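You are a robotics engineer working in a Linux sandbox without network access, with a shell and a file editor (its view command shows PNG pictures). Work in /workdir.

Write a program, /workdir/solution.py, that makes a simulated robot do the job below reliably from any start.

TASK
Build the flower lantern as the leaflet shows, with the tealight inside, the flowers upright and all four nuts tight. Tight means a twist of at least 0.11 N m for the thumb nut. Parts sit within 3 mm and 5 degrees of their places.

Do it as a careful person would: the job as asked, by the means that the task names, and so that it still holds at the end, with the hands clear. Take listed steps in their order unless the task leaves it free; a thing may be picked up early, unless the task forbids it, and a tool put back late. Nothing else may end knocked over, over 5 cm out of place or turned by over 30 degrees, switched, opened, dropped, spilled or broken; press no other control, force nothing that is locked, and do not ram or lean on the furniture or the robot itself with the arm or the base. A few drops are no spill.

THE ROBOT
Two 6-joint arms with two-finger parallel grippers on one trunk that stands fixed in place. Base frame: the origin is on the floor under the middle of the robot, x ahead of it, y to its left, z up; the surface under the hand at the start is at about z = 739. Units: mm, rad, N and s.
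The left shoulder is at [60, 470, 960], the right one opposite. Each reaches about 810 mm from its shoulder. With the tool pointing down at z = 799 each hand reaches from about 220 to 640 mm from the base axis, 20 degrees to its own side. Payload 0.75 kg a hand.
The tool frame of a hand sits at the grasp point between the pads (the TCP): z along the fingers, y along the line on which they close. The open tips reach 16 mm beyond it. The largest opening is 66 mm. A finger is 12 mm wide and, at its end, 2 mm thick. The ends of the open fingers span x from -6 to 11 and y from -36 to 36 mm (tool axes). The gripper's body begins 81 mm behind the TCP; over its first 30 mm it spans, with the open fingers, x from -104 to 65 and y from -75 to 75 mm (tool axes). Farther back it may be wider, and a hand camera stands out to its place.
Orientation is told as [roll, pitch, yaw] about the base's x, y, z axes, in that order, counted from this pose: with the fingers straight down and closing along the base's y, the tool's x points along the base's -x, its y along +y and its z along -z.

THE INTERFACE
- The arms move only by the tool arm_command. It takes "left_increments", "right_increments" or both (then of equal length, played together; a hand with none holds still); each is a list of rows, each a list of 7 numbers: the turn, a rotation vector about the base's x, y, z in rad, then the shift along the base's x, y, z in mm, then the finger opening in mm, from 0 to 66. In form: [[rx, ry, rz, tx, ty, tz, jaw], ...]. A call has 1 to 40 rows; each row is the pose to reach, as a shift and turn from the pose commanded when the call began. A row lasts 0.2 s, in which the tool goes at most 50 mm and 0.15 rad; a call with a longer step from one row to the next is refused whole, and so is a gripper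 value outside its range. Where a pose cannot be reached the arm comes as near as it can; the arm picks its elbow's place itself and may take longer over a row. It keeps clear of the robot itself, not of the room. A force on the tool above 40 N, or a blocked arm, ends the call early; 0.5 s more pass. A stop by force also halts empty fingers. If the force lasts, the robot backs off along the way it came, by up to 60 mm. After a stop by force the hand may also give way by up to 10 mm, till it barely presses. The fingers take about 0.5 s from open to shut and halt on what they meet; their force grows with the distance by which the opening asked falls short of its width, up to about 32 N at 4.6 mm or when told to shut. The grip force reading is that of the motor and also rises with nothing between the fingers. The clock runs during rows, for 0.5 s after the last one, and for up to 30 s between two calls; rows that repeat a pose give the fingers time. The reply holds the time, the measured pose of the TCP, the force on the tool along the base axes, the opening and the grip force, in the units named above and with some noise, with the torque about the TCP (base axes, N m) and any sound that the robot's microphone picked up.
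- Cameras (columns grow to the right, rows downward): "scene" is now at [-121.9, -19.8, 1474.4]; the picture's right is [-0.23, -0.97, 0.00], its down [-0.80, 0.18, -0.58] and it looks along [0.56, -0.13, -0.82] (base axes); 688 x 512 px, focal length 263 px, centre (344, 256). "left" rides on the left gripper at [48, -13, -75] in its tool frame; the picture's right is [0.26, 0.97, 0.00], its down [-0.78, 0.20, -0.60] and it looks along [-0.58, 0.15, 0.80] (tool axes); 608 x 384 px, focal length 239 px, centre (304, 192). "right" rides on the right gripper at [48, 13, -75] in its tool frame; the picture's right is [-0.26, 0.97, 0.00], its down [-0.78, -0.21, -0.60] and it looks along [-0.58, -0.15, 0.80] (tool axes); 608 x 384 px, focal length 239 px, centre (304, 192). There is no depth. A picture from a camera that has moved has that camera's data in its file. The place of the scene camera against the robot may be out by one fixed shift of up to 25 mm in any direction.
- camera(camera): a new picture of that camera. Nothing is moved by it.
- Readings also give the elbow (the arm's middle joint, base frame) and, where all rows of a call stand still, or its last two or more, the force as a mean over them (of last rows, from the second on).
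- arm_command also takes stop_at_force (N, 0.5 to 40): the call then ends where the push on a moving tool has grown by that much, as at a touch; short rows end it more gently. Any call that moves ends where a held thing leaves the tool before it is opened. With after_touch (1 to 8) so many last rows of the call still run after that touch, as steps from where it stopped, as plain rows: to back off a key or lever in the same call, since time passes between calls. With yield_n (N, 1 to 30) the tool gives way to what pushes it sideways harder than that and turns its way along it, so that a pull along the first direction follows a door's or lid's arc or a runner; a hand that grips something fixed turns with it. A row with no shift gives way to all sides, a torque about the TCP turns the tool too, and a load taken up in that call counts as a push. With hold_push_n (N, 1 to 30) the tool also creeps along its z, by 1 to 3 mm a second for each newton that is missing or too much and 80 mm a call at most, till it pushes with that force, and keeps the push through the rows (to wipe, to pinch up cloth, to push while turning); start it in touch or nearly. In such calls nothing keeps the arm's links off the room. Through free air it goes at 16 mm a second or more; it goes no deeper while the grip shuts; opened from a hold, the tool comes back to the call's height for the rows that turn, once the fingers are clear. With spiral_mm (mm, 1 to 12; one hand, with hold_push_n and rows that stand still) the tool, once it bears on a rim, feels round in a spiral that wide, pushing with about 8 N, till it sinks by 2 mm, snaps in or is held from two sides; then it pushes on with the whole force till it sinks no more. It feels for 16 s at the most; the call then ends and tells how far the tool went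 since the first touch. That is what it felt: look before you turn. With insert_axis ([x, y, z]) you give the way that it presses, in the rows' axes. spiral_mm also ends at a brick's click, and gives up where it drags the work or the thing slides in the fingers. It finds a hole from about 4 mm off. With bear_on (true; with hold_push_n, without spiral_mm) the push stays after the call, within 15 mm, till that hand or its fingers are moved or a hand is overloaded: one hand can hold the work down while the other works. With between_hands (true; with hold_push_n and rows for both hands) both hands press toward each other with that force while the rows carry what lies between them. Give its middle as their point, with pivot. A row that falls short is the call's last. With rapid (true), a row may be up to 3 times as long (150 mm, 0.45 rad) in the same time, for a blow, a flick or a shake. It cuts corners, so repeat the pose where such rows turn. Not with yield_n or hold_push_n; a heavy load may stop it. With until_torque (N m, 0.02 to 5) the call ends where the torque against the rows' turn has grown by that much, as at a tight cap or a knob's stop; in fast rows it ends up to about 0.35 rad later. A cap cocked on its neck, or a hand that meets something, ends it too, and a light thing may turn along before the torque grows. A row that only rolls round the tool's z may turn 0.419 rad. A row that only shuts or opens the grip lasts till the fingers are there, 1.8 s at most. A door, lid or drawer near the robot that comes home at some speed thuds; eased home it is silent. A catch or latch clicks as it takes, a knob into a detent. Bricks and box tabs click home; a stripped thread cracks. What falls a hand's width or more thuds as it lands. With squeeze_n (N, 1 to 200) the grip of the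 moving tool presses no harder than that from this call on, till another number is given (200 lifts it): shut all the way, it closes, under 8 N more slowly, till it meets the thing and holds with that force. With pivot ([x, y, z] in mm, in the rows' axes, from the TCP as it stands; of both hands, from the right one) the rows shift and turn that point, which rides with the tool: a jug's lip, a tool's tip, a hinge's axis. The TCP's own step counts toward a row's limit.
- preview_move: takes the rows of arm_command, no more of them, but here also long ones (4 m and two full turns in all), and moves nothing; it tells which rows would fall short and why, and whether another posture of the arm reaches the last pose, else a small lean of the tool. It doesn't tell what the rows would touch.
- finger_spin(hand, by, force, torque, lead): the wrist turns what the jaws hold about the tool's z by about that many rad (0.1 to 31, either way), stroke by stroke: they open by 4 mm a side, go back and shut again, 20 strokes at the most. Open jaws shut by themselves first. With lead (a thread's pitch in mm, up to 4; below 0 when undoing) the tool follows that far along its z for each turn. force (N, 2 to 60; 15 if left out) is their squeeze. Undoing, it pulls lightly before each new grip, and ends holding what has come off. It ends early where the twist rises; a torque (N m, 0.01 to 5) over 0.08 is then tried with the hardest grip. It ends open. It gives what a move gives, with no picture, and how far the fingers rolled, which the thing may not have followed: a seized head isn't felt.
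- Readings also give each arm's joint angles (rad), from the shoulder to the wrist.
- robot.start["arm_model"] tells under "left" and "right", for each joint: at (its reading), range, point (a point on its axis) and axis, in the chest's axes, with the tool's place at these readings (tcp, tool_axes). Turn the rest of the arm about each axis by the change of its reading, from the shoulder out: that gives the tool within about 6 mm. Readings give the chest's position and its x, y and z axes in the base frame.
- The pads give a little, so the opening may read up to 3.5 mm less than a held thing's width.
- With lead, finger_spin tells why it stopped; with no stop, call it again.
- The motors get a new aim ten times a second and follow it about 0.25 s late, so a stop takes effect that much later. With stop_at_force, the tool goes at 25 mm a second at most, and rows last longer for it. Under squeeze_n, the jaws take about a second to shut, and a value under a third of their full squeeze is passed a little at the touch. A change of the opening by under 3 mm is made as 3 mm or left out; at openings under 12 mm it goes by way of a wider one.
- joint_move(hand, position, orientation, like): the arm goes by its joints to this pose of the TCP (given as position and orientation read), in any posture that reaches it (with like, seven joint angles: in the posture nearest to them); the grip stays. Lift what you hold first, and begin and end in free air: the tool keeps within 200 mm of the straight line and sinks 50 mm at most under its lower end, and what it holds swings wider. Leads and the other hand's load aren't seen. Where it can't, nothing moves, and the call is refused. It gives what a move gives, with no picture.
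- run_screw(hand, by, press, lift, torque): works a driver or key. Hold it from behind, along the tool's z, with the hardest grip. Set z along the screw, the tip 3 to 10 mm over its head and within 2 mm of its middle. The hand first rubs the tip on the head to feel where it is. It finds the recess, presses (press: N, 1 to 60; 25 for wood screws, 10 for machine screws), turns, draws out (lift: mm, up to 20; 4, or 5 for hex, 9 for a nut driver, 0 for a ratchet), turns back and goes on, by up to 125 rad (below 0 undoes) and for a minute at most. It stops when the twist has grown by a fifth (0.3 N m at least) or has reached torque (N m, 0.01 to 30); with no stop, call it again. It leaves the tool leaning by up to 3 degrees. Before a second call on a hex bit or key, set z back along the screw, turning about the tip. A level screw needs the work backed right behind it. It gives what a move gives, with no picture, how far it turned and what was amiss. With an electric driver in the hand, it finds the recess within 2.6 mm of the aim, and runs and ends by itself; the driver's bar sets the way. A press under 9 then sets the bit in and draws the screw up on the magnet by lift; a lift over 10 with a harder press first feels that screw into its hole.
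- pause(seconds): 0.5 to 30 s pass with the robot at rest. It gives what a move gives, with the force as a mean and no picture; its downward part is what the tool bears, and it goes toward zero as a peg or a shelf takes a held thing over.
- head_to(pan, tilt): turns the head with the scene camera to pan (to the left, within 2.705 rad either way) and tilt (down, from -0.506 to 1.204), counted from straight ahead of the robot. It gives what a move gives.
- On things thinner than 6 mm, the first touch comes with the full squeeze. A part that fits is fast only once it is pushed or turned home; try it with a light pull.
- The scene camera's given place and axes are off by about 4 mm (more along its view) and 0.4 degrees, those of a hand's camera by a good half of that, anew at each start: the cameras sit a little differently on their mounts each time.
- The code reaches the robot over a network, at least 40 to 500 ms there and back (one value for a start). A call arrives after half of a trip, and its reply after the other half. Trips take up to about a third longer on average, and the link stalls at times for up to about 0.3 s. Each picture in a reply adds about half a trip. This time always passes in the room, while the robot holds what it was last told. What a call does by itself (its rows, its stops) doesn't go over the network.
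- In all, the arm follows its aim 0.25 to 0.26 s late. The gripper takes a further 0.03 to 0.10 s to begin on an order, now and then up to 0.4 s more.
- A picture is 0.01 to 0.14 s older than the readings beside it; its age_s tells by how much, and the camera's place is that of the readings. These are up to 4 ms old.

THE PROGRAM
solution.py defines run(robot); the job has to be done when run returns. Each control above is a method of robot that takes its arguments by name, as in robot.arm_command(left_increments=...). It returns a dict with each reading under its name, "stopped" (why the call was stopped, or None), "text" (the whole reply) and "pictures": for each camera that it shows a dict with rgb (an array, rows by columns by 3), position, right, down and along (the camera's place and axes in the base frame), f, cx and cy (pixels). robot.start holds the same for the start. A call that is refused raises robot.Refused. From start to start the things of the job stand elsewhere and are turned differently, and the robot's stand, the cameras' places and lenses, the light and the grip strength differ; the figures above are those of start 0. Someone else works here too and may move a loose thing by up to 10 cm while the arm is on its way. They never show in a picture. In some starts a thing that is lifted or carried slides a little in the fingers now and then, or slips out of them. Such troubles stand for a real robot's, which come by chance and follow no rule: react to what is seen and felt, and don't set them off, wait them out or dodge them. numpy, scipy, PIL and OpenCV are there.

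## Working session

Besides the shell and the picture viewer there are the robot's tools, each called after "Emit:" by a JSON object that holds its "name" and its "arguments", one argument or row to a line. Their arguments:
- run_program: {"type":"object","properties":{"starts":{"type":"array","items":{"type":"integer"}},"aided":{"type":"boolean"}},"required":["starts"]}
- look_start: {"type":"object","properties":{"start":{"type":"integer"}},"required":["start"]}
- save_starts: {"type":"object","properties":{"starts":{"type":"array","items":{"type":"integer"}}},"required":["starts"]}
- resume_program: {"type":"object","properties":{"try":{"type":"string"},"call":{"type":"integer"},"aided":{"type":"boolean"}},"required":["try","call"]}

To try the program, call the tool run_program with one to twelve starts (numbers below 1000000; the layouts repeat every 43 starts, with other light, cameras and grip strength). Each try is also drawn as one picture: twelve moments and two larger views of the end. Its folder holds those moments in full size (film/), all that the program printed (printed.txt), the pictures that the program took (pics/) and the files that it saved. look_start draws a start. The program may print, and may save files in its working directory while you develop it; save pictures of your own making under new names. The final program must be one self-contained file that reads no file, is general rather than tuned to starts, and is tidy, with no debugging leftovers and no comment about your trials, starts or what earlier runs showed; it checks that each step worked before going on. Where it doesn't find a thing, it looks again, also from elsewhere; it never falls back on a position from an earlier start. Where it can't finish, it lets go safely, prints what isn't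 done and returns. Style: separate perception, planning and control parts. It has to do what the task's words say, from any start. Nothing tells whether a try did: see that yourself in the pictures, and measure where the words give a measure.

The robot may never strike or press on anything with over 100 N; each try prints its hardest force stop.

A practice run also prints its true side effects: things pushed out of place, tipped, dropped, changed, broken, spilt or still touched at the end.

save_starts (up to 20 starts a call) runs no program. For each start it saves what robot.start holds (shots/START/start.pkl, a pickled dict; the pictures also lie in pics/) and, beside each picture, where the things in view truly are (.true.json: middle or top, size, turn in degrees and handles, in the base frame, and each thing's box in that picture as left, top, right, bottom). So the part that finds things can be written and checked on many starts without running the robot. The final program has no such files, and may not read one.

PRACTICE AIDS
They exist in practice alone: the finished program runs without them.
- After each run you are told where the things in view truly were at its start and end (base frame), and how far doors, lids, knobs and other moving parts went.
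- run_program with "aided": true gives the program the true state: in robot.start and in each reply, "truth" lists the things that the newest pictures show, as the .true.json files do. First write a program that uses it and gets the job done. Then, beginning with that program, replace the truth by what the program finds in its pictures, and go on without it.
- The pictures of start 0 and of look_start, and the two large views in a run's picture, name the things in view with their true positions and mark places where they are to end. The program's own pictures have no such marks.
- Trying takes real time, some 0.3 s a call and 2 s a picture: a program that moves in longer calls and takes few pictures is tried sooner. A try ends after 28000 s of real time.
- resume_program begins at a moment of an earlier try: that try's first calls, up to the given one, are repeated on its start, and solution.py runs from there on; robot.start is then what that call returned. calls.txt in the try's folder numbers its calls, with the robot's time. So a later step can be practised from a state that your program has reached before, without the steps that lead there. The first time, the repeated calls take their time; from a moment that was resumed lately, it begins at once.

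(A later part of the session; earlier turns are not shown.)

```bash
cd /workdir && cat dev/p5z_find.py && cat dev/p5_world.py
```

```text
# ======================================================================================
# Perception: finding the board and the parts
# ======================================================================================

def white_balance(views):
    """The gains that make the pale, nearly grey things in one camera's views neutral."""
    pixels = np.vstack([view.rgb[::4, ::4][view.free[::4, ::4] > 0] for view in views]).astype(np.float32)
    pixels = pixels[(pixels.min(1) > 90) & (pixels.max(1) < 250)]
    gains = np.ones(3, np.float32)
    for allowed in (0.25, 0.12, 0.08):
        tints = np.diff(np.log(pixels * gains), axis=1)
        pale = np.median(pixels[np.linalg.norm(tints, axis=1) < allowed], 0)
        gains = 188 / pale
    return gains


class Votes:
    """How far the views agree that each point of a grid has each colour."""

    def __init__(self, views, low, high, step):
        self.step = step
        self.points = np.mgrid[tuple(slice(a, b, step) for a, b in zip(low, high))].transpose(3, 1, 2, 0).astype(np.float32)
        self.shares = np.zeros((len(COLOURS), *self.points.shape[:3]), np.float32)
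        weights = np.full(self.points.shape[:3], 0.3, np.float32)
        for view in views:
            colours = view.colours
            for level, points in enumerate(self.points):
                pixels, depth = view.project(points)
                weight = sample(view.free, pixels, cv2.INTER_NEAREST) * (depth > 60) * np.clip(300 / depth.clip(1), 0, 1.5) ** 2
                weights[level] += weight
                for shares, colour in zip(self.shares, colours[:-1]):
                    shares[level] += weight * sample(colour, pixels) / 255
        self.shares /= weights

    def match(self, shape, axes, foot):
        """For each place of the grid's plan, how well the shape fits there with these axes and
        with its origin at the height foot."""
        middle = axes @ shape.middle
        half = int(shape.bound / self.step) + 3
        plan = np.mgrid[-half:half + 1, -half:half + 1, 0:1][..., 0].transpose(1, 2, 0) * self.step
        inner, outer = np.zeros((2, *self.points.shape[1:3]))
        counts = np.full(2, 1e-6)
        for shares, height in zip(self.shares[COLOURS.index(shape.colour)], self.points[:, 0, 0, 2]):
            if abs(height - foot - middle[2]) < shape.bound + 10:
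                local = (plan + middle * [1, 1, 0] + UP * (height - foot)) @ axes
                outside = np.min([outside_by(planes, local) for planes in shape.solids], 0)
                for k, (total, mask) in enumerate(((inner, outside < 0.4), (outer, (outside > 5) & (outside < 11) & (height > foot)))):
                    if mask.any():
                        total += cv2.filter2D(shares, -1, mask.astype(np.float32), borderType=cv2.BORDER_CONSTANT)
                        counts[k] += mask.sum()
        return inner / counts[0] - 0.8 * outer / counts[1]

    def forget(self, part):
        """Takes out the votes that a known part accounts for."""
        near = np.linalg.norm(self.points - part.middle, axis=-1) < part.shape.bound + 14
        local = apply(inverse(part.pose), self.points[near]) * [1, 1, part.shape is not BASE]
        margin = 12 if part.shape is NUT else 8 if part.shape is BASE else 5
        near[near] = np.min([outside_by(planes, local) for planes in part.shape.solids], 0) < margin
        self.shares[:, near] = 0

    def candidates(self, shape, attitudes, count):
        """The best (score, pose) of the shape over the (axes, foot) given, no two at one place."""
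        scores = np.array([self.match(shape, axes, foot) for axes, foot in attitudes])
        best, found = scores.max(0), []
        for _ in range(count):
            i, j = np.unravel_index(best.argmax(), best.shape)
            axes, foot = attitudes[scores[:, i, j].argmax()]
            place = self.points[0, i, j]
            found.append((best[i, j], pose([*(place - axes @ shape.middle)[:2], foot], axes)))
            best[np.linalg.norm(self.points[0] - place, axis=-1) < max(15, 0.7 * shape.radius)] = -1
        return found


def find_board(views):
    """The pose of the middle of the board's top."""
    votes = Votes(views, (100, -600, TABLE + 5), (800, 600, TABLE + 6), 5.0)
    guess = votes.candidates(BOARD, [(rot_z(yaw), TABLE) for yaw in np.arange(-0.3, 0.31, 0.03)], 1)[0][1]
    fit = fit_shape(BOARD, guess, spread_of([6, 6, 3], [0.01, 0.01, 0.02]), views)
    if fit.support < 0.3:
        raise Trouble("the board was not found")
    return fit.pose @ pose(UP * BOARD_SIZE[2])


FLAME = Shape("flame", "flame", 2.0, 0).drum(3.5, 12).finish()
FLAME_FOOT = TEALIGHT_HEIGHT + 3


def resting(shape, axes, ground):
    """The height of the origin of a shape that lies on the ground with these axes."""
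    return ground - (shape.skin @ axes[2]).min()


def flat_guesses(shape, votes, bench, count, fallen):
    """Likely poses of a part with flat sides, in lists of one: standing or, a post, fallen."""
    step = 10 / shape.bound
    turns = [rot_z(yaw) for yaw in np.arange(0, 2 * np.pi / shape.turns, 0.4 if shape is POST else step)]
    attitudes = [(axes, bench.level) for axes in turns]
    if fallen and shape is not PANE:
        turns += [rot_z(yaw) @ rot_x(np.pi / 2) for yaw in np.arange(0, np.pi, step) if shape is POST]
        attitudes = [(axes, resting(shape, axes, ground)) for axes in turns for ground in (bench.level, bench.level - BOARD_SIZE[2])]
    return [(score, [T]) for score, T in votes.candidates(shape, attitudes, count)]


def round_guesses(shape, votes, bench, count):
    """Lists of likely poses of a nut or the tealight: upright, tipped over the board's edge, or on its side."""
    mark, anchor = (NUT, NUT.middle) if shape is NUT else (FLAME, FLAME.middle + UP * FLAME_FOOT)
    feet = bench.level + anchor[2] - mark.middle[2] - np.arange(0, 13 if shape is NUT else 25, 3)
    guesses = []
    for score, T in votes.candidates(mark, [(np.eye(3), foot) for foot in feet], count):
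        point = apply(T, mark.middle)
        turns = [np.eye(3)]
        if bench.beyond_edge(point) > -shape.radius:
            turns += [rot(lean * np.cross(UP, bench.outward(point))) for lean in (0.3, 0.55, 0.8)]
        turns += [rot(np.pi / 2 * out) for out in ring_directions(12)[:6 if shape is NUT else 12]]
        guesses.append((score, [pose(point - axes @ anchor, axes) for axes in turns]))
    return guesses


def nearest_views(views, point, count):
    """The views that show a point from nearest."""
    showing = [view for view in views if view.shows(point)]
    return sorted(showing, key=lambda view: np.linalg.norm(view.eye - point))[:count]


def fit_loose(shape, poses, views, bench):
    """The best fit of a loose part, from some poses at one place."""
    near, best = nearest_views(views, apply(poses[0], shape.middle), 6), Fit(poses[0], None)
    for T in poses:
        lean = 0.03 if shape is PANE else 0.004 if shape.turns and tilt_of(T) < 0.1 else 0.1
        spread = spread_of([2.5, 2.5, 0.7 if shape.turns else 2], [lean, lean, 0.2 if shape is POST else 0.08])
        fit = fit_shape(shape, T, carried(spread, T[:3, 3] - apply(T, shape.middle)), near, bench.others())
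        if shape is PANE and fit.support > 0.45:
            fit = max(fit, fit_racked(fit.pose, 2.0, near, bench.others()), key=lambda fit: fit.support)
        if fit.seen > 150 and fit.support > best.support + 0.02:
            best = fit
        if best.support > (0.75 if shape is NUT else 0.6) and tilt_of(best.pose) < 0.15 and bench.beyond_edge(best.pose[:3, 3]) < -3:
            break
    return best


def accept(shape, fit, bench, least):
    """Adds a fitted part to the bench if it is well supported, rests on the ground and is a new one."""
    part = Part(shape, fit.pose)
    log("  ", shape.name, "0.00", txt(fit.pose @ pose(shape.middle)), "%.2f %d" % (fit.support, fit.seen))
    if (fit.support > least and bench.missing(shape) and abs(bench.height_over_ground(part.skin).min()) < 6
            and all(np.linalg.norm(part.middle - other.middle) > 16 for other in bench.parts)):
        bench.parts.append(part)


def find_parts(shape, views, votes, bench, fallen):
    """Adds to the bench the missing parts of a shape that the views show."""
    count, doubtful = bench.missing(shape) + 4, []
    for score, poses in flat_guesses(shape, votes, bench, count, fallen) if shape.turns else round_guesses(shape, votes, bench, count):
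        if bench.missing(shape) and score > 0.1:
            doubtful.append(fit_loose(shape, poses, views, bench))
            accept(shape, doubtful[-1], bench, 0.72)
    for fit in sorted(doubtful, key=lambda fit: -fit.support) if bench.missing(shape) else ():
        accept(shape, fit, bench, 0.45 if shape is NUT else 0.58)


def swung(T, pivot, most):
    """T, and T turned ever farther about an upright axis through the pivot."""
    angles = sorted(0.12 * np.arange(-int(most / 0.12), int(most / 0.12) + 1), key=abs)
    return [standing(*pivot, angle) @ pose(-np.array(pivot)) @ T for angle in angles]


def fit_lantern(guesses, spread, views, bench, *ignored):
    """The best fit of the base with what is built on it; the first good one ends the search."""
    best, others, riders = Fit(None, None), bench.others(*bench.lantern(), *ignored), bench.riders()
    for T in guesses:
        near = views if len(views) < 3 else nearest_views(views, apply(T, BASE.middle), 5)
        fit = fit_shape(BASE, levelled(T), spread, near, others, riders=riders)
        log("   lantern", txt(fit.pose), mm(difference(fit.pose, bench.base.pose)), "%.2f %d" % (fit.support, fit.seen))
        if best.pose is None or fit.support > best.support + 0.02:
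            best = fit
        if best.support > (0.58 if bench.built(ROOF) else 0.68):
            break
    return best


def find_lantern(views, votes, bench):
    """Finds the base, with what is built on it, where it was or else anywhere."""
    last = bench.base.pose
    mark, height = (ROOF, POST_TOP) if bench.built(ROOF) else (BASE, 0)
    attitudes = [(rot_z(yaw), bench.level + height) for yaw in np.arange(0, np.pi / 2, 0.1)]
    guesses = [raised(T, -height) @ turn for _, T in votes.candidates(mark, attitudes, 2)
               for turn in sorted(symmetries(BASE), key=lambda turn: abs(wrap(yaw_of(T @ turn) - yaw_of(last))))]
    symmetric = all(len(bench.built(shape)) in (0, len(SEATS[shape])) for shape in SEATS)
    best = fit_lantern([last, *guesses[::4 if symmetric else 1]], spread_of([4, 4, 0.7], [0.003, 0.003, 0.08]), views, bench)
    if best.support < 0.42:
        raise Trouble("the lantern's base was not found")
    bench.move_base(best.pose)


def look_at_seat(shape, seat, views, bench, others, least, slack):
    """The part that the views show at or just over a seat, or None. Its seat is set if it seems less than slack over it."""
    best, lean = Fit(None, None), 0.04 if shape is TEALIGHT else 0.01
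    for height in (0, 5):
        guess = raised(bench.seat_pose(shape, seat), height)
        fit = fit_shape(shape, guess, spread_of([0.7, 0.7, 2], [lean, lean, 0.1 if shape is POST else 0.01]), views, others)
        if fit.support > best.support + 0.05:
            best = fit
    if best.support < least:
        return None
    part, off = Part(shape, best.pose), difference(best.pose, bench.seat_pose(shape, seat))
    log("   at seat", shape.name, seat, mm(off), "%.2f %d" % (best.support, best.seen))
    if shape is NUT and off[2] < ENTRY[NUT] or off[2] < slack and tilt_of(best.pose) < 0.03 * slack:
        part.seat, part.pose = seat, raised(bench.seat_pose(shape, seat), off[2] * (shape is NUT))
    return part


def take_stock(views, bench, in_hands, first):
    """Finds anew where the lantern and all the loose parts are: where they were, in the lantern, or elsewhere."""
    middle = bench.board[:3, 3]
    votes = Votes(views, middle - [200, 420, 9], middle + [240, 420, 150 if bench.built(ROOF) else 90], 4.0)
    known = [part for part in bench.loose() if part not in (bench.base, *in_hands)]
    bench.parts = [part for part in bench.lantern() if part.shape is not NUT or part.tight] + in_hands
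    find_lantern(views, votes, bench)
    for part in known:
        accept(part.shape, fit_loose(part.shape, [part.pose], views, bench), bench, 0.66)
    shape = bench.due()
    for seat in bench.open_seats(shape) if shape and not first else ():
        if bench.missing(shape):
            near = nearest_views(views, bench.seat_pose(shape, seat)[:3, 3], 6)
            bench.parts += filter(None, [look_at_seat(shape, seat, near, bench, bench.others(), 0.6, 2.8)])
    for shape in (ROOF, POST, PANE, NUT, TEALIGHT):
        if bench.missing(shape):
            for part in bench.parts:
                votes.forget(part)
            find_parts(shape, views, votes, bench, fallen=not first)
    for pane in bench.loose(PANE) if first else ():
        if all(np.linalg.norm(pane.middle - rack.middle) > 50 for rack in bench.racks):
            bench.racks.append(Part(RACK, standing(*pane.pose[:2, 3], bench.level, yaw_of(pane.pose))))


# ======================================================================================
# What is known of the bench
# ======================================================================================

TABLE = 739.0
RACK = Shape("rack", "tan", 4.0, 2).block((52, 18, 13)).finish()
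POST_TOP = POCKET_FLOOR + POST_HEIGHT

# Where the parts belong, in the base's frame, in the leaflet's order.
SEATS = {
    TEALIGHT: [pose(UP * BASE_TOP)],
    POST: [pose(place + UP * POCKET_FLOOR) for place in ROD_PLACES],
    PANE: [standing(0, 0, BASE_TOP, k * np.pi / 2) @ pose((0, 40, 0)) for k in range(4)],
    ROOF: [pose(UP * POST_TOP)],
    NUT: [pose(place + UP * (POST_TOP + ROOF_PLATE)) for place in ROD_PLACES],
}
# How far above its seat a part first meets what guides it there.
ENTRY = {TEALIGHT: RING_TOP - BASE_TOP, POST: ROD_TOP - POCKET_FLOOR, PANE: POST_TOP - BASE_TOP,
         ROOF: ROD_TOP - POST_TOP, NUT: ROD_TOP - POST_TOP - ROOF_PLATE}


def steps_from(shape):
    return list(SEATS)[list(SEATS).index(shape):]


class Part:
    """A thing at its pose; seat is its number among SEATS once it is built in."""

    def __init__(self, shape, T):
        self.shape, self.pose, self.seat = shape, T, None
        self.tight = self.retried = False

    @property
    def middle(self):
        return apply(self.pose, self.shape.middle)

    @property
    def skin(self):
        return apply(self.pose, self.shape.skin)


class Bench:
    """The board, the parts and the panes' racks."""

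    def __init__(self):
        self.board = pose((450, 0, TABLE + BOARD_SIZE[2]))  # the middle of its top, until it is found
        self.base = Part(BASE, self.board)
        self.parts, self.racks = [self.base], []

    @property
    def level(self):
        return self.board[2, 3]

    def loose(self, shape=None):
        return [part for part in self.parts if shape in (None, part.shape) and part.seat is None]

    def built(self, shape=None):
        return [part for part in self.parts if shape in (None, part.shape) and part.seat is not None]

    def lantern(self):
        return [self.base, *self.built()]

    def open_seats(self, shape):
        return [k for k in range(len(SEATS[shape])) if k not in [part.seat for part in self.built(shape)]]

    def missing(self, shape):
        return len(SEATS[shape]) - sum(part.shape is shape for part in self.parts)

    def due(self):
        """The shape that is to be built in next, or None."""
        return next((shape for shape in SEATS if self.open_seats(shape)), None)

    def riders(self):
        """The parts that are built in, with their poses in the base's frame."""
        return [Part(part.shape, inverse(self.base.pose) @ part.pose) for part in self.built()]

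    def seat_pose(self, shape, seat):
        return self.base.pose @ SEATS[shape][seat]

    def others(self, *parts):
        return [part for part in self.parts + self.racks if part not in parts]

    def move_base(self, T):
        change, self.base.pose = T @ inverse(self.base.pose), T
        for part in self.built():
            part.pose = change @ part.pose

    def beyond_edge(self, points):
        """How far points lie outside the board's outline."""
        return (abs(apply(inverse(self.board), points)[..., :2]) - BOARD_SIZE[:2] / 2).max(-1)

    def outward(self, point):
        """The direction in which the board's nearest edge faces."""
        local = apply(inverse(self.board), point)[:2]
        axis = np.argmax(abs(local) - BOARD_SIZE[:2] / 2)
        return self.board[:3, axis] * np.sign(local[axis])

    def height_over_ground(self, points):
        """The distance of points from the board or the table."""
        over = points[..., 2] - self.level
        return np.minimum(np.maximum(over, self.beyond_edge(points)), over + BOARD_SIZE[2])

    def ceiling(self):
        """The height above which all is clear."""
        return max([self.level + ROD_TOP] + [part.pose[2, 3] + part.shape.height for part in self.built()]) + 18
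```

```bash
cd /workdir && ls runs/033_start45 | head -20; ls old dev; grep -l "def screw_on" -r runs/03[34]* old dev 2>/dev/null | head
```

```text
calls.pkl
calls.txt
dbg
film
film.png
log.txt
pics
printed.txt
solution.py
state
watch.txt
dev:
__pycache__
band.py
build.py
cal
cl.py
det.py
det2.py
dm.py
hooks.py
jump.py
kerr.py
kin0.py
lagdata.py
lg.sh
lib.py
mont.py
off.py
off10.py
offl.py
old_p7.txt
p1_basics.py
p2_shapes.py
p3_calib.py
p4_fit.py
p5_world.py
p5z_find.py
p6_plan.py
p7_arm.py
p8_skills.py
p9_task.py
plansim.py
rig.py
rod1.py
rod2.py
sfm.py
smoke.py
st.py
sub.py
sv
svload.py
tab.py
tr.py
views.py
world3.py
x_jump.py

old:
p1_basics.py
p2_shapes.py
p3_calib.py
p4_fit.py
p5_world.py
p5z_find.py
p6_plan.py
p7_arm.py
p8_skills.py
p9_task.py
runs/033_start109/solution.py
runs/033_start45/solution.py
runs/033_start46/solution.py
runs/033_start50/solution.py
runs/033_start51/solution.py
runs/033_start53/solution.py
runs/033_start54/solution.py
runs/033_start63/solution.py
runs/033_start67/solution.py
runs/033_start72/solution.py
```

```bash
cd /workdir && cat dev/x_jump.py | head -120; cat dev/hooks.py
```

```text
REC = []
def rec(label):
    REC.append((SPY.n, SPY.t, label, [{k: t[k] for k in ('name', 'centre', 'yaw', 'tilt')} for t in SPY.truth if t['name'] in NAMES and 'centre' in t]))
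    pickle.dump(REC, open('rec.pkl', 'wb'))
def true_of(part):
    mine = [t for t in SPY.truth if t['name'] == 'thumb nut']
    return min(mine, key=lambda t: np.linalg.norm(part.middle - t['centre']))
def flips(B):
    global signs_of_reversal
    bench, planner, real, sign, nut = B.bench, B.planner, signs_of_reversal, [1], None
    signs_of_reversal = lambda v, T: sign[0] * real(v, T)
    for k in range(30):
        if SPY.t > 790: break
        try:
            SPY.camera(camera='scene')
            log('NUTS', sign, [(t['centre'], t['tilt']) for t in SPY.truth if t['name'] == 'thumb nut' and t['tilt'] > 10])
            hands = [h for h in B.hands.values() if h.part]
            if hands: B.set_down(hands[0]); continue
            if nut not in bench.parts: nut = max(bench.loose(NUT), key=lambda n: true_of(n)['tilt'] + np.degrees(tilt_of(n.pose)))
            if abs(true_of(nut)['tilt'] - 90 + 90 * sign[0]) < 10 and tilt_of(nut.pose) < 0.2:
                print('flipped', round(SPY.t), end='; '); sign[0] *= -1
            users = [(s, BUILDING_GRIPS[NUT][0]) for s in SIDES]
            if not B.shift(Sites(planner), [nut], users): print('no shift'); break
        except Trouble as e:
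            print('Trouble', e); log_trouble(); B.look_round()
def trials(B):
    global STROKE
    bench, planner = B.bench, B.planner
    bench.due = lambda: POST if bench.open_seats(POST) else NUT
    for k in range(12):
        if not bench.open_seats(POST): break
        try: B.step()
        except Trouble as e: print('Trouble', e); log_trouble(); B.look_round()
    class Got(Exception): pass
    def build(self, seat): raise Got(self, seat)
    Hand.build = build
    try:
        for k in range(6): B.step()
    except Got as g: hand, seat = g.args
    arm, nut = hand.arm, hand.part
    STROKE = 0.0; hand.bring(seat)
    rng = np.random.default_rng(int(abs(SPY.start['left_position'][0]) * 10))
    variants = [('plain', 0), ('plain', 1.6), ('slow', 1.6), ('drop', 0), ('step', 1.0), ('plain', 0.9), ('drop', 1.0), ('tilt', 0)]
    k = int(rng.integers(8))
    while SPY.t < 830:
        kind, off = variants[k % 8]; k += 1
        offset = off * rot_z(rng.uniform(0, 6.3))[:, 0]
        goal = hand.goal.copy()
        if kind == 'tilt': hand.goal[:3, :3] = rot(0.05 * rot_z(rng.uniform(0, 6.3))[:, 0]) @ goal[:3, :3]
        try:
            T = hand.hover(ENTRY[NUT], offset, False)
            log('TRIAL', kind, offset); rec(('hover', kind, off, seat, offset, mm(arm.miss(hand.aim(ENTRY[NUT]), hand.held[:3, 3]))))
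            def note(what): rec((what, round(arm.tool[2, 3] - T[2, 3], 1), arm.force, mm(arm.miss(T, hand.held[:3, 3]))))
            if kind == 'slow': arm.line(raised(T, -7), 4, bearing=True)
            elif kind == 'step':
                for d in (1, 2, 3, 4, 5): hand.press(T, d); note('step')
                hand.press(T, 7)
            elif kind == 'drop':
                hand.press(T, 1.2); note('touch')
                arm.set_jaw(22.5); note('open')
                hand.press(T, 3.4); note('follow')
                arm.set_jaw(0); note('shut')
                hand.press(T, 7)
            else: hand.press(T, 7)
            note('pressed')
            arm.roll(0.8); note('rolled')
            arm.relax(); arm.roll(-1.8, sink=-1.0); note('unrolled')
            arm.line(raised(arm.tool, 9), 30, bearing=True); note('lifted')
            hand.goal = goal
            arm.line(hand.aim(ENTRY[NUT] + 11), 30)
        except Trouble as e:
            print('Trouble', e); log_trouble(); hand.goal = goal
            if not hand.holds(20): break
            arm.line(hand.aim(ENTRY[NUT] + 16), 30)
            try: hand.look(); hand.locate_lantern(6.0, None, 0.3)
            except Trouble: break
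def work(B, setbacks):
    for hand in B.hands.values(): hand.arm.take_charge()
    B.look_round(); B.started = True
    SPY.camera(camera='scene')
    (flips if any(t['name'] == 'thumb nut' and t['tilt'] > 60 for t in SPY.truth) or any(tilt_of(n.pose) > 1 for n in B.bench.loose(NUT)) else trials)(B)
    raise SystemExit
Builder.work = work


# ---- development hooks
import os, pickle, time, traceback, io
np.set_printoptions(precision=2, suppress=True, linewidth=200)
NAMES = {'lantern base': BASE, 'battery tealight': TEALIGHT, 'lantern roof': ROOF, 'grooved post': POST, 'flower pane': PANE, 'thumb nut': NUT}
SPY = None
class Spy:
    def __init__(s, r):
        s.r = r; s.start = r.start; s.Refused = r.Refused; s.truth = []; s.seen = {}; s.n = CALL0; s.t = 0; s.pics = 0; s.note(r.start); s.calls = []
    def note(s, rep):
        T = rep.get('truth')
        s.t = rep.get('t', s.t)
        if T: s.truth = T if isinstance(T, list) else sum(T.values(), []); s.watch()
    def watch(s):
        B = [t for t in s.truth if t['name'] == 'lantern base' and 'centre' in t]
        if not B: return
        b = B[0]; near = [t for t in s.truth if t['name'] in NAMES and 'centre' in t and t is not b and np.hypot(t['centre'][0] - b['centre'][0], t['centre'][1] - b['centre'][1]) < 64 and t['centre'][2] < (890 if 'roof' in t['name'] else 880)]
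        for t in [b] + near:
            if t['name'] == 'thumb nut': continue
            a = np.degrees(np.arctan2(t['centre'][1] - b['centre'][1], t['centre'][0] - b['centre'][0]))
            key = t['name'][-4:] + ('@%d' % (round(a / 45) * 45) if NAMES[t['name']] in (POST, PANE) else '')
            usual = {'base': 809, 'ight': 786, 'post': 810, 'pane': 813, 'roof': 877}[key[:4]]
            now = (t['centre'][2] - usual, t['tilt'])
            was = s.seen.get(key, (0, 0))
            if abs(now[0] - was[0]) >= 2 or abs(now[1] - was[1]) >= 2:
                s.seen[key] = now
                with open('watch.txt', 'a') as f: print(s.n, round(s.t), key, *now, file=f)
    def __getattr__(s, n):
        f = getattr(s.r, n)
        def g(**k):
            s.n += 1
            rep = f(**k); s.note(rep)
            if n != 'camera':
                s.calls.append((s.n, n, k, {a: b for a, b in rep.items() if a not in ('pictures', 'truth')}))
                if rep.get('stopped'): log('      STOP', rep['stopped'])
            return rep
        return g
def log(*a):
    with open('log.txt', 'a') as f: print('%4d %4.0f' % (SPY.n, SPY.t), *a, file=f)
def txt(T): return "(%.1f %.1f %.1f yaw %.1f tilt %.1f)" % (*T[:3, 3], np.degrees(yaw_of(T)), np.degrees(tilt_of(T)))
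def mm(d): return (d * [1, 1, 1, 1e3, 1e3, 1e3]).round(1)
def truth_note(): return ''
def log_trouble(): log('TROUBLE', traceback.format_exc().strip().split('\n')[-1], [l.split(', in ')[-1] for l in traceback.format_exc().split('\n') if ', in ' in l])
def debug(view, shape, T, others, held, riders=(), support=0):
    size = 300
    px = group_edges([Part(shape, np.eye(4)), *riders], T, view, others, held)[0]
    W = view.tool @ T if held else T
    if len(px): c = (px.min(0) + px.max(0)) / 2; r = (px.max(0) - px.min(0)).max() / 2 + 14
    else: c = view.project(W[:3, 3])[0]; r = 80
    s = size / 2 / r; M = np.array([[s, 0, size / 2 - c[0] * s], [0, s, size / 2 - c[1] * s]])
    im = cv2.warpAffine(view.rgb[..., ::-1].copy(), M, (size, size), flags=cv2.INTER_CUBIC); im = ((im / 255.) ** 0.7 * 255).astype(np.uint8)
    for p in px: cv2.circle(im, tuple(int(round(a * 16)) for a in (p - c) * s + size / 2), 11, (0, 255, 0), -1, cv2.LINE_AA, 4)
    cv2.putText(im, '%d %s%s %.2f' % (SPY.n, shape.name, ' held' * held, support), (4, 16), 0, 0.55, (0, 255, 255), 2)
    os.makedirs('dbg', exist_ok=True); cv2.imwrite('dbg/%04d_%s.jpg' % (SPY.n, shape.name), im)
    mine = [t for t in SPY.truth if NAMES.get(t['name']) is shape and 'centre' in t]
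    if mine:
        m = apply(W, shape.middle); t = min(mine, key=lambda t: np.linalg.norm(m - t['centre']))
        log('        true', t['centre'], t['yaw'], t['tilt'], 'mine-true', (m - t['centre']).round(1))
SHAPES = {s.name: s for s in (BASE, POST, ROOF, NUT, TEALIGHT, PANE, RACK, BOARD)}
def plain(B):
    parts = B.bench.parts
    P = lambda p: dict(vars(p), shape=p.shape.name)
    return dict(board=B.bench.board, parts=[P(p) for p in parts], racks=[P(p) for p in B.bench.racks],
                top={k: v for k, v in vars(B).items() if isinstance(v, (int, bool, float))},
                arms={k: dict(mount=h.arm.kinematics.mount, errors=h.arm.kinematics.errors, stand=h.arm.kinematics.stand, bias=h.arm.bias, jaw=h.arm.jaw, balance=h.arm.balance, order=h.arm.order,
                              part=None if h.part is None else parts.index(h.part), held=h.held, grip=None if h.part is None else GRIPS[h.part.shape].index(h.grip)) for k, h in B.hands.items()})
def restore(B, S):
    def P(d):
        p = Part(SHAPES[d['shape']], d['pose']); vars(p).update(d, shape=p.shape); return p
    B.bench.board = S['board']; B.bench.parts = [P(d) for d in S['parts']]; B.bench.base = B.bench.parts[0]; B.bench.racks = [P(d) for d in S['racks']]
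    vars(B).update(S['top'])
    for k, h in B.hands.items():
        a = S['arms'][k]; K = h.arm.kinematics; K.mount, K.errors, K.stand = a['mount'], a['errors'], a['stand']
        h.arm.bias, h.arm.jaw, h.arm.balance, h.arm.order = a['bias'], a['jaw'], a['balance'], a['order']
        if a['part'] is not None: h.part = B.bench.parts[a['part']]; h.held = a['held']; h.grip = GRIPS[h.part.shape][a['grip']]
_step, _run, _init, _look_round, _take_charge = Builder.step, run, Builder.__init__, Builder.look_round, Arm.take_charge
STATE = {}
def step(self):
    os.makedirs('state', exist_ok=True); pickle.dump(plain(self), open('state/%04d.pkl' % SPY.n, 'wb'))
    pickle.dump(SPY.calls, open('calls.pkl', 'wb'))
    if STOP(self): raise SystemExit
    _step(self)
def init(self, robot):
    _init(self, robot)
    if RESUME: restore(self, pickle.load(open(RESUME, 'rb')))
def look_round(self):
    if RESUME and not STATE: STATE[0] = 1; return
    _look_round(self)
Builder.step, Builder.__init__, Builder.look_round = step, init, look_round
def run(robot):
    global SPY
    SPY = Spy(robot); t = time.time(); c = time.process_time()
    if RESUME:
        Arm.take_charge = lambda s: _take_charge(s) if STATE else None
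        r = dict(robot.start)
        if 'left_position' not in r: r = dict(SPY.pause(seconds=0.5))
        pic = dict(position=[0, 0, 0], right=[1, 0, 0], down=[0, 1, 0], along=[0, 0, 1])
        r['pictures'] = dict(left=pic, right=pic); SPY.start = r
    try: _run(SPY)
    except SystemExit: print('stopped')
    except Exception: print(traceback.format_exc()[-1500:])
    pickle.dump(SPY.calls, open('calls.pkl', 'wb'))
    print('calls %d sim %.0f real %.0f cpu %.0f' % (SPY.n, SPY.t, time.time() - t, time.process_time() - c))
```

```bash
cd /workdir && awk '/def screw_on/,/def over_nut/' runs/033_start45/solution.py; for s in 14 17 18 21 26; do echo "== $s"; grep -n "above\|tip\|nut gap\|TROUBLE" runs/035_start$s/log.txt | awk -F: '{print $2}' | cut -c1-170 | awk '/tip/{f=1} f' | grep -v "nut gap [0-4]\." | head -24; done
```

```text
    def screw_on(self, seat):
        """Starts the held nut on its rod, and screws it down."""
        arm, nut = self.arm, self.part
        for offset in SEARCH:
            left = self.press(self.hover(ENTRY[NUT], offset, False), 7)
            log("   on rod %.1f" % left, arm.force)
            turned = STROKE - arm.joints[5]
            arm.roll(turned)
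            arm.relax()
            self.feel_held()
            height = nut.pose[2, 3] - self.bench.seat_pose(NUT, seat)[2, 3]
            log("   height %.1f" % height)
            if height < ENTRY[NUT] - 1:
                self.part, nut.seat, nut.pose = None, seat, raised(self.bench.seat_pose(NUT, seat), height)
                return self.screw_down(nut, turned)
            arm.roll(-STROKE - arm.joints[5], sink=-1.0)
            arm.line(self.aim(ENTRY[NUT] + 11), 30, bearing=True)
        raise Trouble("the nut doesn't go on its rod")

    def over_nut(self, nut, axes):
== 14
 436  606    tip [ 0.1  0.4 -2.2] 0.90 51 [0.92 0.65] [-1.06  0.24]
 441  612    above [-0.1  0.4  0.9  1.1 -3.7 -1.5] [-5.6 -8.5 -1.2] [ 0.31 -0.57 17.98]
 445  616    nut gap 5.90 [-0.9 -0.2  0.2] 0.11 [-0.39  0.68 22.35]
 445  616 TROUBLE <run_path>.Trouble
 573  821    tip [ 0.3  1.3 -1.5] 0.89 60 [1.12 0.67] [-0.24  1.  ]
 577  826    above [-0.3 -0.2  1.2  1.6 -3.6  6.6] [-2.6 -6.8 -0.6] [-0.86 -0.55 19.1 ]
 581  829    nut gap 5.75 [-0.2 -0.4  0.1] 0.77 [ 0.23 -1.31 21.14]
 680  959    tip [1.3 0.9 0.2] 0.92 47 [1.18 0.82] [-0.25  0.53]
 691  970    above [ 0.1  0.3  3.2  4.8  5.2 -1.1] [-5.1 -6.5 -1. ] [ 0.99 -0.44 17.73]
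 695  974    nut gap 5.86 [-0.2  0.9  0.2] 0.80 [-2.93 -1.04 25.79]
 805 1122 TROUBLE <run_path>.Trouble
 934 1331    tip [ 0.1  0.2 -0.1] 0.79 64 [1.48 0.17] [0.33 0.31]
 937 1335    above [ 0.3 -0.4 -0.4  0.7 -2.2  3.8] [-0.3  0.2  1.8] [-1.01 -0.09 19.6 ]
 941 1339    nut gap 5.80 [-0.9 -0.5  0.1] 0.62 [ 2.41 -0.57 22.95]
 953 1355    nut gap 5.45 [ 0.2 -0.3  0.3] 0.59 [ 0.47 -0.72 15.71]
1028 1445 TROUBLE <run_path>.Trouble
1141 1615 TROUBLE <run_path>.Trouble
== 17
 592  848    tip [-0.4  0.9 -0.4] 0.89 52 [-0.23  0.91] [-1.55  0.52]
 603  859    above [-0.4 -1.1 -2.2 -8.3  9.5  1.6] [6.4 8.2 0.8] [-0.69 -0.81 21.97]
 607  862    nut gap 5.93 [-0.8 -0.2  0.2] 0.75 [-1.32  1.03 29.41]
 714 1000    tip [0.5 0.3 0.1] 0.92 55 [0.42 0.37] [-0.73 -0.42]
 725 1010    above [ 0.1  0.4  3.5 -5.2 -6.9 -0.8] [-2.5 -1.3 -0.8] [-0.34 -0.78 18.02]
 729 1014    nut gap 6.96 [-0.8 -0.2  1.3] 0.73 [ 0.08 -0.76 19.74]
 738 1027    nut gap 5.94 [-0.2 -0.5 -0.4] 0.75 [ 0.41  1.27 17.96]
 745 1037    nut gap 5.41 [-0.1  0.3  0.1] 0.75 [ 0.1   0.59 18.75]
 820 1135    tip [-0.2  0.3 -0.8] 0.85 50 [0.18 0.59] [-1.46 -0.64]
 824 1139    above [ 0.  -0.3  0.2 -3.   4.6  1. ] [0.3 1.2 1.3] [ 0.19 -0.7  18.08]
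 828 1143    nut gap 6.43 [-0.7 -0.2  0.7] 0.75 [-0.14 -0.44 21.39]
 837 1155    nut gap 5.37 [-0.5 -0.3 -0.5] 0.73 [ 2.07 -0.51 15.1 ]
 848 1169    nut gap 5.05 [-2.4 -0.6  0.3] 0.74 [ 1.42 -2.16 15.99]
 958 1307    tip [-0.2 -0.2 -1.1] 0.90 63 [0.68 0.31] [-0.7  -0.35]
 969 1318    above [-1.2  0.3  2.8 -4.9  4.1  7.3] [-1.  -0.2  0. ] [-0.98 -0.73 17.4 ]
 969 1318 TROUBLE <run_path>.Trouble
1034 1420    tip [-0.2 -0.3 -1.7] 0.93 63 [ 0.44 -0.06] [-0.94 -0.53]
1045 1430    above [ 0.2  0.4  2.1  2.8  3.6 -1.5] [ 0.5 -0.1  1. ] [-1.08 -0.77 17.76]
1049 1434    nut gap 6.26 [0.5 0.1 0.6] 0.21 [ 2.71 -0.08 21.45]
1049 1434 TROUBLE <run_path>.Trouble
1162 1607 TROUBLE <run_path>.Trouble
== 18
 424  679    tip [-1.4  0.8  0.3] 0.92 63 [-1.43  1.51] [-1.61  0.35]
 428  684    above [-0.3  0.2  1.  -0.1 -2.3  3.7] [-6.9 -8.1 -1.8] [-1.15 -0.42 20.94]
 432  688    nut gap 7.15 [0.2 0.3 1.5] 0.75 [-0.12  0.6  26.78]
 442  704    nut gap 5.67 [ 0.1 -0.4 -0.9] 0.73 [-0.73  0.11 17.3 ]
 449  715    nut gap 5.20 [ 0.6 -0.4  0.1] 0.74 [-1.3   0.47 16.48]
 527  827    tip [-0.1  0.  -0.3] 0.90 64 [-0.05  0.73] [-0.31 -0.16]
 530  832    above [ 0.   0.2 -0.1 -0.6  0.7 -2.2] [ 7.1 12.1 -0.7] [-2.02 -0.33 20.63]
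 534  836    nut gap 7.80 [0.3 0.5 2.1] 0.75 [ 2.86 -0.13 25.95]
 544  851    nut gap 6.31 [-0.   0.  -0.9] 0.73 [-0.58 -0.48 18.55]
 551  862    nut gap 5.84 [-0.3  0.1  0.1] 0.72 [-1.25 -0.42 18.18]
 647  992    tip [-0.9  0.2  0.2] 0.96 57 [-0.99  0.47] [-0.75 -0.11]
 651  997    above [ 0.3 -0.3 -0.4 -3.9  0.5 -2.6] [1.5 1.3 1.3] [-1.69 -0.36 18.42]
 655 1001 TROUBLE <run_path>.Trouble
 783 1235    tip [-0.3  0.9  0.6] 0.78 60 [-0.81  0.85] [-0.14  0.28]
 786 1239    above [-1.3 -0.9 -6.2 -7.2  4.9  0.3] [ 2.   0.3 15.1] [-1.94 -0.43 19.75]
 786 1239 TROUBLE <run_path>.Trouble
 905 1450    tip [-0.8  1.1 -0.4] 0.68 60 [-0.9   1.07] [-1.03  1.08]
 908 1455    above [-1.9 -1.7 -6.3 -9.7  4.5 -1.9] [ 1.9  2.7 16. ] [-1.95 -0.4  19.27]
 908 1455 TROUBLE <run_path>.Trouble
== 21
 447  704    tip [ 0.1 -0.2 -2.4] 0.94 62 [1.15 0.49] [-0.77 -0.53]
 451  710    above [ 0.3 -0.1  0.5 -0.4 -2.1  1.4] [0.9 2.  0.9] [-2.72  0.15 18.29]
 455  713    nut gap 6.72 [-0.3 -0.1  1. ] 0.72 [ 4.55 -1.7  21.8 ]
 540  837    tip [ 0.   0.1 -1.8] 0.90 62 [0.88 0.22] [-0.78  0.08]
 551  850    above [-0.2  0.   2.7  2.2  5.   0.7] [-1.3 -0.6  0.8] [-2.67  0.2  18.4 ]
 555  854    nut gap 5.99 [-0.1 -0.   0.3] 0.76 [ 2.96 -0.21 21.58]
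 642  982    tip [ 0.3  0.1 -2. ] 0.93 63 [1.05 0.05] [-0.52 -0.01]
 648  989    above [ 0.3 -0.1 -0.6 -4.2  6.1  1.2] [ 4.5  5.5 -1.8] [-0.4   0.12 17.96]
 652  994    nut gap 6.06 [-0.2  0.1  0.4] 0.76 [ 2.09 -1.38 23.91]
 664 1012    nut gap 5.28 [-0.   0.3 -0.2] 0.74 [ 0.63 -0.64 15.02]
 736 1121 TROUBLE <run_path>.Trouble
 811 1250    tip [-0.2 -0.4 -1.8] 0.88 62 [ 0.48 -0.09] [-1.   -0.61]
 822 1262    above [ 0.3  0.7  0.6  6.9 -5.2  0. ] [-2.9 -4.5 -0.7] [-0.64  0.22 17.95]
 826 1266 TROUBLE <run_path>.Trouble
 939 1457 TROUBLE <run_path>.Trouble
1051 1649 TROUBLE <run_path>.Trouble
== 26
 413  566    tip [-0.8  0.8 -1.2] 0.91 62 [-0.36  0.8 ] [-1.28  0.72]
 416  569    above [ 0.4 -0.2 -1.1 -1.2  0.3  2. ] [-4.3 -5.  -0.1] [-0.22  0.11 18.33]
 420  572    nut gap 6.23 [-0.1  0.2  0.5] 0.63 [-1.83 -0.56 24.44]
 432  587    nut gap 6.03 [ 1.5 -0.8  0.4] 0.74 [ 0.16  0.33 12.29]
 440  598    nut gap 5.43 [ 0.5 -0.2  0. ] 0.74 [-0.51  0.15 18.65]
 519  694    tip [-1.5 -0.3  0.1] 0.73 63 [ 0.09 -1.01] [-1.51 -0.29]
 530  704    above [ 0.4 -0.1  2.8  0.9  3.2 -0. ] [-0.8 -0.7  1.6] [-0.82  0.07 19.54]
 534  707    nut gap 6.37 [-2.7 -0.2  0.7] 0.10 [-1.31 -2.52 21.47]
 534  707 TROUBLE <run_path>.Trouble
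 609  827    tip [-0.5 -0.6 -1.2] 0.88 62 [ 0.05 -0.48] [-0.93 -0.61]
 620  837    above [ 0.8  1.3  2.9  6.9 -0.7 -1.2] [-4.8 -4.9 -0.6] [-0.77  0.14 19.26]
 620  837 TROUBLE <run_path>.Trouble
 685  935    tip [-0.3 -0.1 -0.7] 0.84 63 [ 0.33 -0.4 ] [-0.64 -0.14]
 689  939    above [-0.   0.4  1.4 -3.3 -1.7 -3.5] [-0.8 -1.7  0.6] [-0.43  0.2  18.73]
 693  943    nut gap 5.29 [ 0.4  0.2 -0.4] 0.12 [ 2.78 -0.2  22.15]
 693  943 TROUBLE <run_path>.Trouble
 892 1249    tip [-0.5 -0.5 -1.3] 0.91 62 [ 0.15 -0.55] [-1.   -0.51]
 895 1253    above [ 0.1 -0.3 -0.7 -1.1  0.6  2.4] [1.  0.6 2.6] [-1.47  0.17 19.91]
 899 1257    nut gap 6.57 [ 0.2 -0.2  0.9] 0.67 [ 2.98 -0.56 23.85]
 911 1271    nut gap 5.90 [ 0.8 -0.2 -0.1] 0.74 [-0.5   1.24 15.62]
 919 1282    nut gap 5.00 [-0.6 -1.  -0.3] 0.73 [-1.8   1.17 19.78]
 988 1369 TROUBLE <run_path>.Trouble
1116 1566 TROUBLE <run_path>.Trouble
1191 1679    tip [-1.1 -0.1 -0.3] 0.85 63 [-0.68 -0.45] [-1.2   0.03]
```

```bash
cd /workdir; cat dev/cl.py; python3 dev/cl.py 035_start17 958 970 | cut -c1-260; python3 dev/cl.py 035_start26 609 621 | cut -c1-260
```

```text
import pickle,sys,numpy as np
np.set_printoptions(precision=2,suppress=True,linewidth=200)
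C=pickle.load(open('/workdir/runs/%s/calls.pkl'%sys.argv[1],'rb')); a,b=int(sys.argv[2]),int(sys.argv[3])
for n,name,kw,rep in C:
    if a<=n<=b:
        s='left' if 'left_increments' in kw or kw.get('hand')=='left' else 'right'
        r=kw.get(s+'_increments',[[0]*7])
        print(n,name[:5],s[0],len(r),np.array(r[-1][3:]).round(1),'pos',rep[s+'_position'],'F',rep[s+'_ft_force'],'w',rep[s+'_grip_width'], 'STOP' if rep['stopped'] else '')
959 arm_c r 5 [ -2.5   0.6 -24.9   0. ] pos [341.0, -136.5, 894.2] F [0.1, 0.3, 2.3] w 18.3 
961 arm_c r 4 [ 2.1 -1.5 -4.8  0. ] pos [341.6, -137.7, 888.4] F [-1.5, -0.9, 0.1] w 18.3 
962 arm_c r 1 [0.9 1.4 0.  0. ] pos [341.7, -137.9, 888.2] F [-1.0, -1.3, 0.5] w 18.3 
963 arm_c r 1 [0.4 1.  0.  0. ] pos [342.0, -137.2, 887.3] F [-3.0, -2.9, 0.7] w 18.3 
964 arm_c r 1 [0.1 0.2 0.  0. ] pos [342.9, -137.4, 887.3] F [-0.9, -2.4, 1.5] w 18.3 
965 arm_c r 1 [-0.4  0.3 -0.   0. ] pos [342.9, -137.3, 887.2] F [-1.3, -1.2, 1.7] w 18.3 
966 arm_c r 1 [-0.4  0.3 -0.   0. ] pos [342.6, -135.9, 886.9] F [-0.4, 0.4, 0.7] w 18.3 
967 arm_c r 1 [-0.2 -1.3  0.   0. ] pos [342.6, -136.0, 886.8] F [0.4, 0.7, 1.8] w 18.3 
968 arm_c r 1 [-0.2 -0.6 -0.   0. ] pos [342.5, -136.1, 886.5] F [0.5, 0.8, 1.4] w 18.3 
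969 arm_c r 1 [-0.2 -0.5  0.   0. ] pos [343.3, -137.1, 886.4] F [-1.0, -0.2, 0.0] w 18.3 
970 arm_c l 1 [ 1.3 -2.4  0.1 42. ] pos [256.9, 445.2, 999.7] F [-2.2, -0.7, -0.2] w 41.9 
610 arm_c r 4 [  0.1  -2.1 -25.    0. ] pos [368.0, -117.3, 899.6] F [0.4, 1.5, 2.0] w 18.1 
612 arm_c r 4 [-1.4  1.3 -4.9  0. ] pos [368.0, -117.3, 895.1] F [1.7, 1.0, 2.1] w 18.1 
613 arm_c r 1 [-0.6  0.9  0.1  0. ] pos [366.7, -116.4, 894.1] F [0.0, -1.0, 3.0] w 18.1 
614 arm_c r 1 [ 1.2 -0.5 -0.1  0. ] pos [366.8, -116.2, 893.9] F [0.0, -0.3, 1.6] w 18.1 
615 arm_c r 1 [ 0.3 -0.3 -0.   0. ] pos [366.8, -116.3, 893.6] F [0.4, -0.7, 0.7] w 18.1 
616 arm_c r 1 [ 0.5 -0.1 -0.   0. ] pos [367.9, -116.4, 892.5] F [1.0, 1.3, 2.2] w 18.1 
617 arm_c r 1 [-0.2 -0.2 -0.   0. ] pos [367.9, -116.6, 892.0] F [1.0, 1.2, 1.4] w 18.1 
618 arm_c r 1 [-0.6  0.3  0.   0. ] pos [367.9, -116.9, 891.8] F [1.6, 0.4, 2.0] w 18.1 
619 arm_c r 1 [-0.2  0.2  0.   0. ] pos [367.2, -117.4, 891.1] F [0.7, 0.8, 0.7] w 18.1 
620 arm_c r 1 [0.7 1.1 2.8 0. ] pos [366.7, -117.9, 891.6] F [-4.8, -4.9, -0.6] w 18.1 
621 arm_c l 1 [ 1.6 -0.6  0.1 66. ] pos [265.1, 434.5, 1004.3] F [-1.8, 0.8, -0.6] w 65.9 
```

```bash
cd /workdir && for r in runs/03[135]_start*; do grep -H "STOP.*left\|STOP.*held" $r/log.txt | cut -c1-200 | while read l; do n=$(echo "$l" | sed 's/.*txt: *//' | awk '{print $1}'); echo "$l"; awk -v n=$n '$1<=n && /BUILD|SHIFT/{x=$0} END{print "     ", x}' $r/log.txt | cut -c1-130; done; done
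```

```text
runs/031_start59/log.txt: 545  783       STOP stopped in row 3 (left hand): the torque grew by the amount asked; the commanded pose is now the measured one
       484  696 BUILD nut (283.5 73.6 748.9 yaw 0.0 tilt 5.1) seat 0 left 0
runs/031_start78/log.txt: 806 1223       STOP stopped in row 24 (right hand): the held thing left the tool; the commanded pose is now the measured one
       721 1045 BUILD nut (378.7 -205.1 747.7 yaw -0.0 tilt 1.2) seat 1 right 0
runs/031_start78/log.txt: 936 1419       STOP stopped in row 13 (left hand): the torque grew by the amount asked; the commanded pose is now the measured one
       721 1045 BUILD nut (378.7 -205.1 747.7 yaw -0.0 tilt 1.2) seat 1 right 0
runs/035_start13/log.txt: 595  783       STOP stopped in row 3 (right hand): the held thing left the tool; the commanded pose is now the measured one
       580  764 BUILD nut (458.8 -328.3 751.5 yaw 14.9 tilt 0.0) seat 1 right 0
runs/035_start14/log.txt: 804 1121       STOP stopped in row 5 (left hand): the held thing left the tool; the commanded pose is now the measured one
       791 1104 BUILD nut (563.2 326.8 751.5 yaw -90.3 tilt 0.0) seat 1 left 0
runs/035_start21/log.txt: 735 1120       STOP stopped in row 5 (right hand): the held thing left the tool; the commanded pose is now the measured one
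       726 1100 BUILD nut (238.3 -169.7 750.6 yaw 29.6 tilt 0.1) seat 1 right 0
runs/035_start22/log.txt:1011 1475       STOP stopped in row 6 (left hand): the torque grew by the amount asked; the commanded pose is now the measured one
       798 1138 BUILD nut (412.6 -310.2 750.9 yaw 0.0 tilt 2.7) seat 1 right 0
runs/035_start27/log.txt:  72  142       STOP stopped in row 5 (right hand): the held thing left the tool; the commanded pose is now the measured one
        62   97 SHIFT nut (330.8 11.1 744.6 yaw -0.0 tilt 0.8) -> (303.9 -330.1 733.5 yaw -0.0 tilt 0.0) right 0 4.9
```

```bash
cd /workdir && for s in 5 13 14 17 18 19 21 22 25 26 27 30; do echo "== $s: $(grep -v '^calls\|stopped$' runs/035_start$s/printed.txt | tr '\n' '|' | cut -c1-700)"; grep TROUBLE runs/035_start$s/log.txt | awk '{printf "%s/%s ", $1,$2}'; echo; done
```

```text
== 5: The lantern is built.|

== 13: Trouble: the right arm was stopped: stopped in row 3 (right hand): the held thing left the tool; the commanded pose is now the measured one.|The lantern is built.|
596/784 
== 14: Trouble: the nut isn't seen on its rod.|Trouble: the left arm was stopped: stopped in row 5 (left hand): the held thing left the tool; the commanded pose is now the measured one.|Trouble: no nut was found.|Trouble: no nut was found.|
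445/616 805/1122 1028/1445 1141/1615 
== 17: Trouble: the lantern is not where it was.|Trouble: the nut can't be lined up with its rod.|Trouble: the nut isn't seen on its rod.|Trouble: no nut was found.|
78/137 969/1318 1049/1434 1162/1607 
== 18: Trouble: the nut isn't seen on its rod.|Trouble: the nut can't be lined up with its rod.|Trouble: the nut can't be lined up with its rod.|
655/1001 786/1239 908/1455 
== 19: The lantern is built.|

== 21: Trouble: the right arm was stopped: stopped in row 5 (right hand): the held thing left the tool; the commanded pose is now the measured one.|Trouble: the nut isn't seen on its rod.|Trouble: no nut was found.|Trouble: no nut was found.|Not done: 1 x nut not built in.|
736/1121 826/1266 939/1457 1051/1649 
== 22: Trouble: the nut isn't seen on its rod.|The lantern is built.|
862/1229 
== 25: Trouble: the lantern is not where it was.|Trouble: the nut isn't seen on its rod.|The lantern is built.|
424/626 547/818 
== 26: Trouble: the nut isn't seen on its rod.|Trouble: the nut can't be lined up with its rod.|Trouble: the nut isn't seen on its rod.|Trouble: the grip missed the base.|Trouble: the lantern is not where it was.|
534/707 620/837 693/943 988/1369 1116/1566 
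== 27: Trouble: the right arm was stopped: stopped in row 5 (right hand): the held thing left the tool; the commanded pose is now the measured one.|The lantern is built.|
73/143 
== 30: Trouble: the lantern is not where it was.|Trouble: the post doesn't go in.|Trouble: the post doesn't go in.|Trouble: no post was found.|
97/177 279/458 531/856 696/1135 
```

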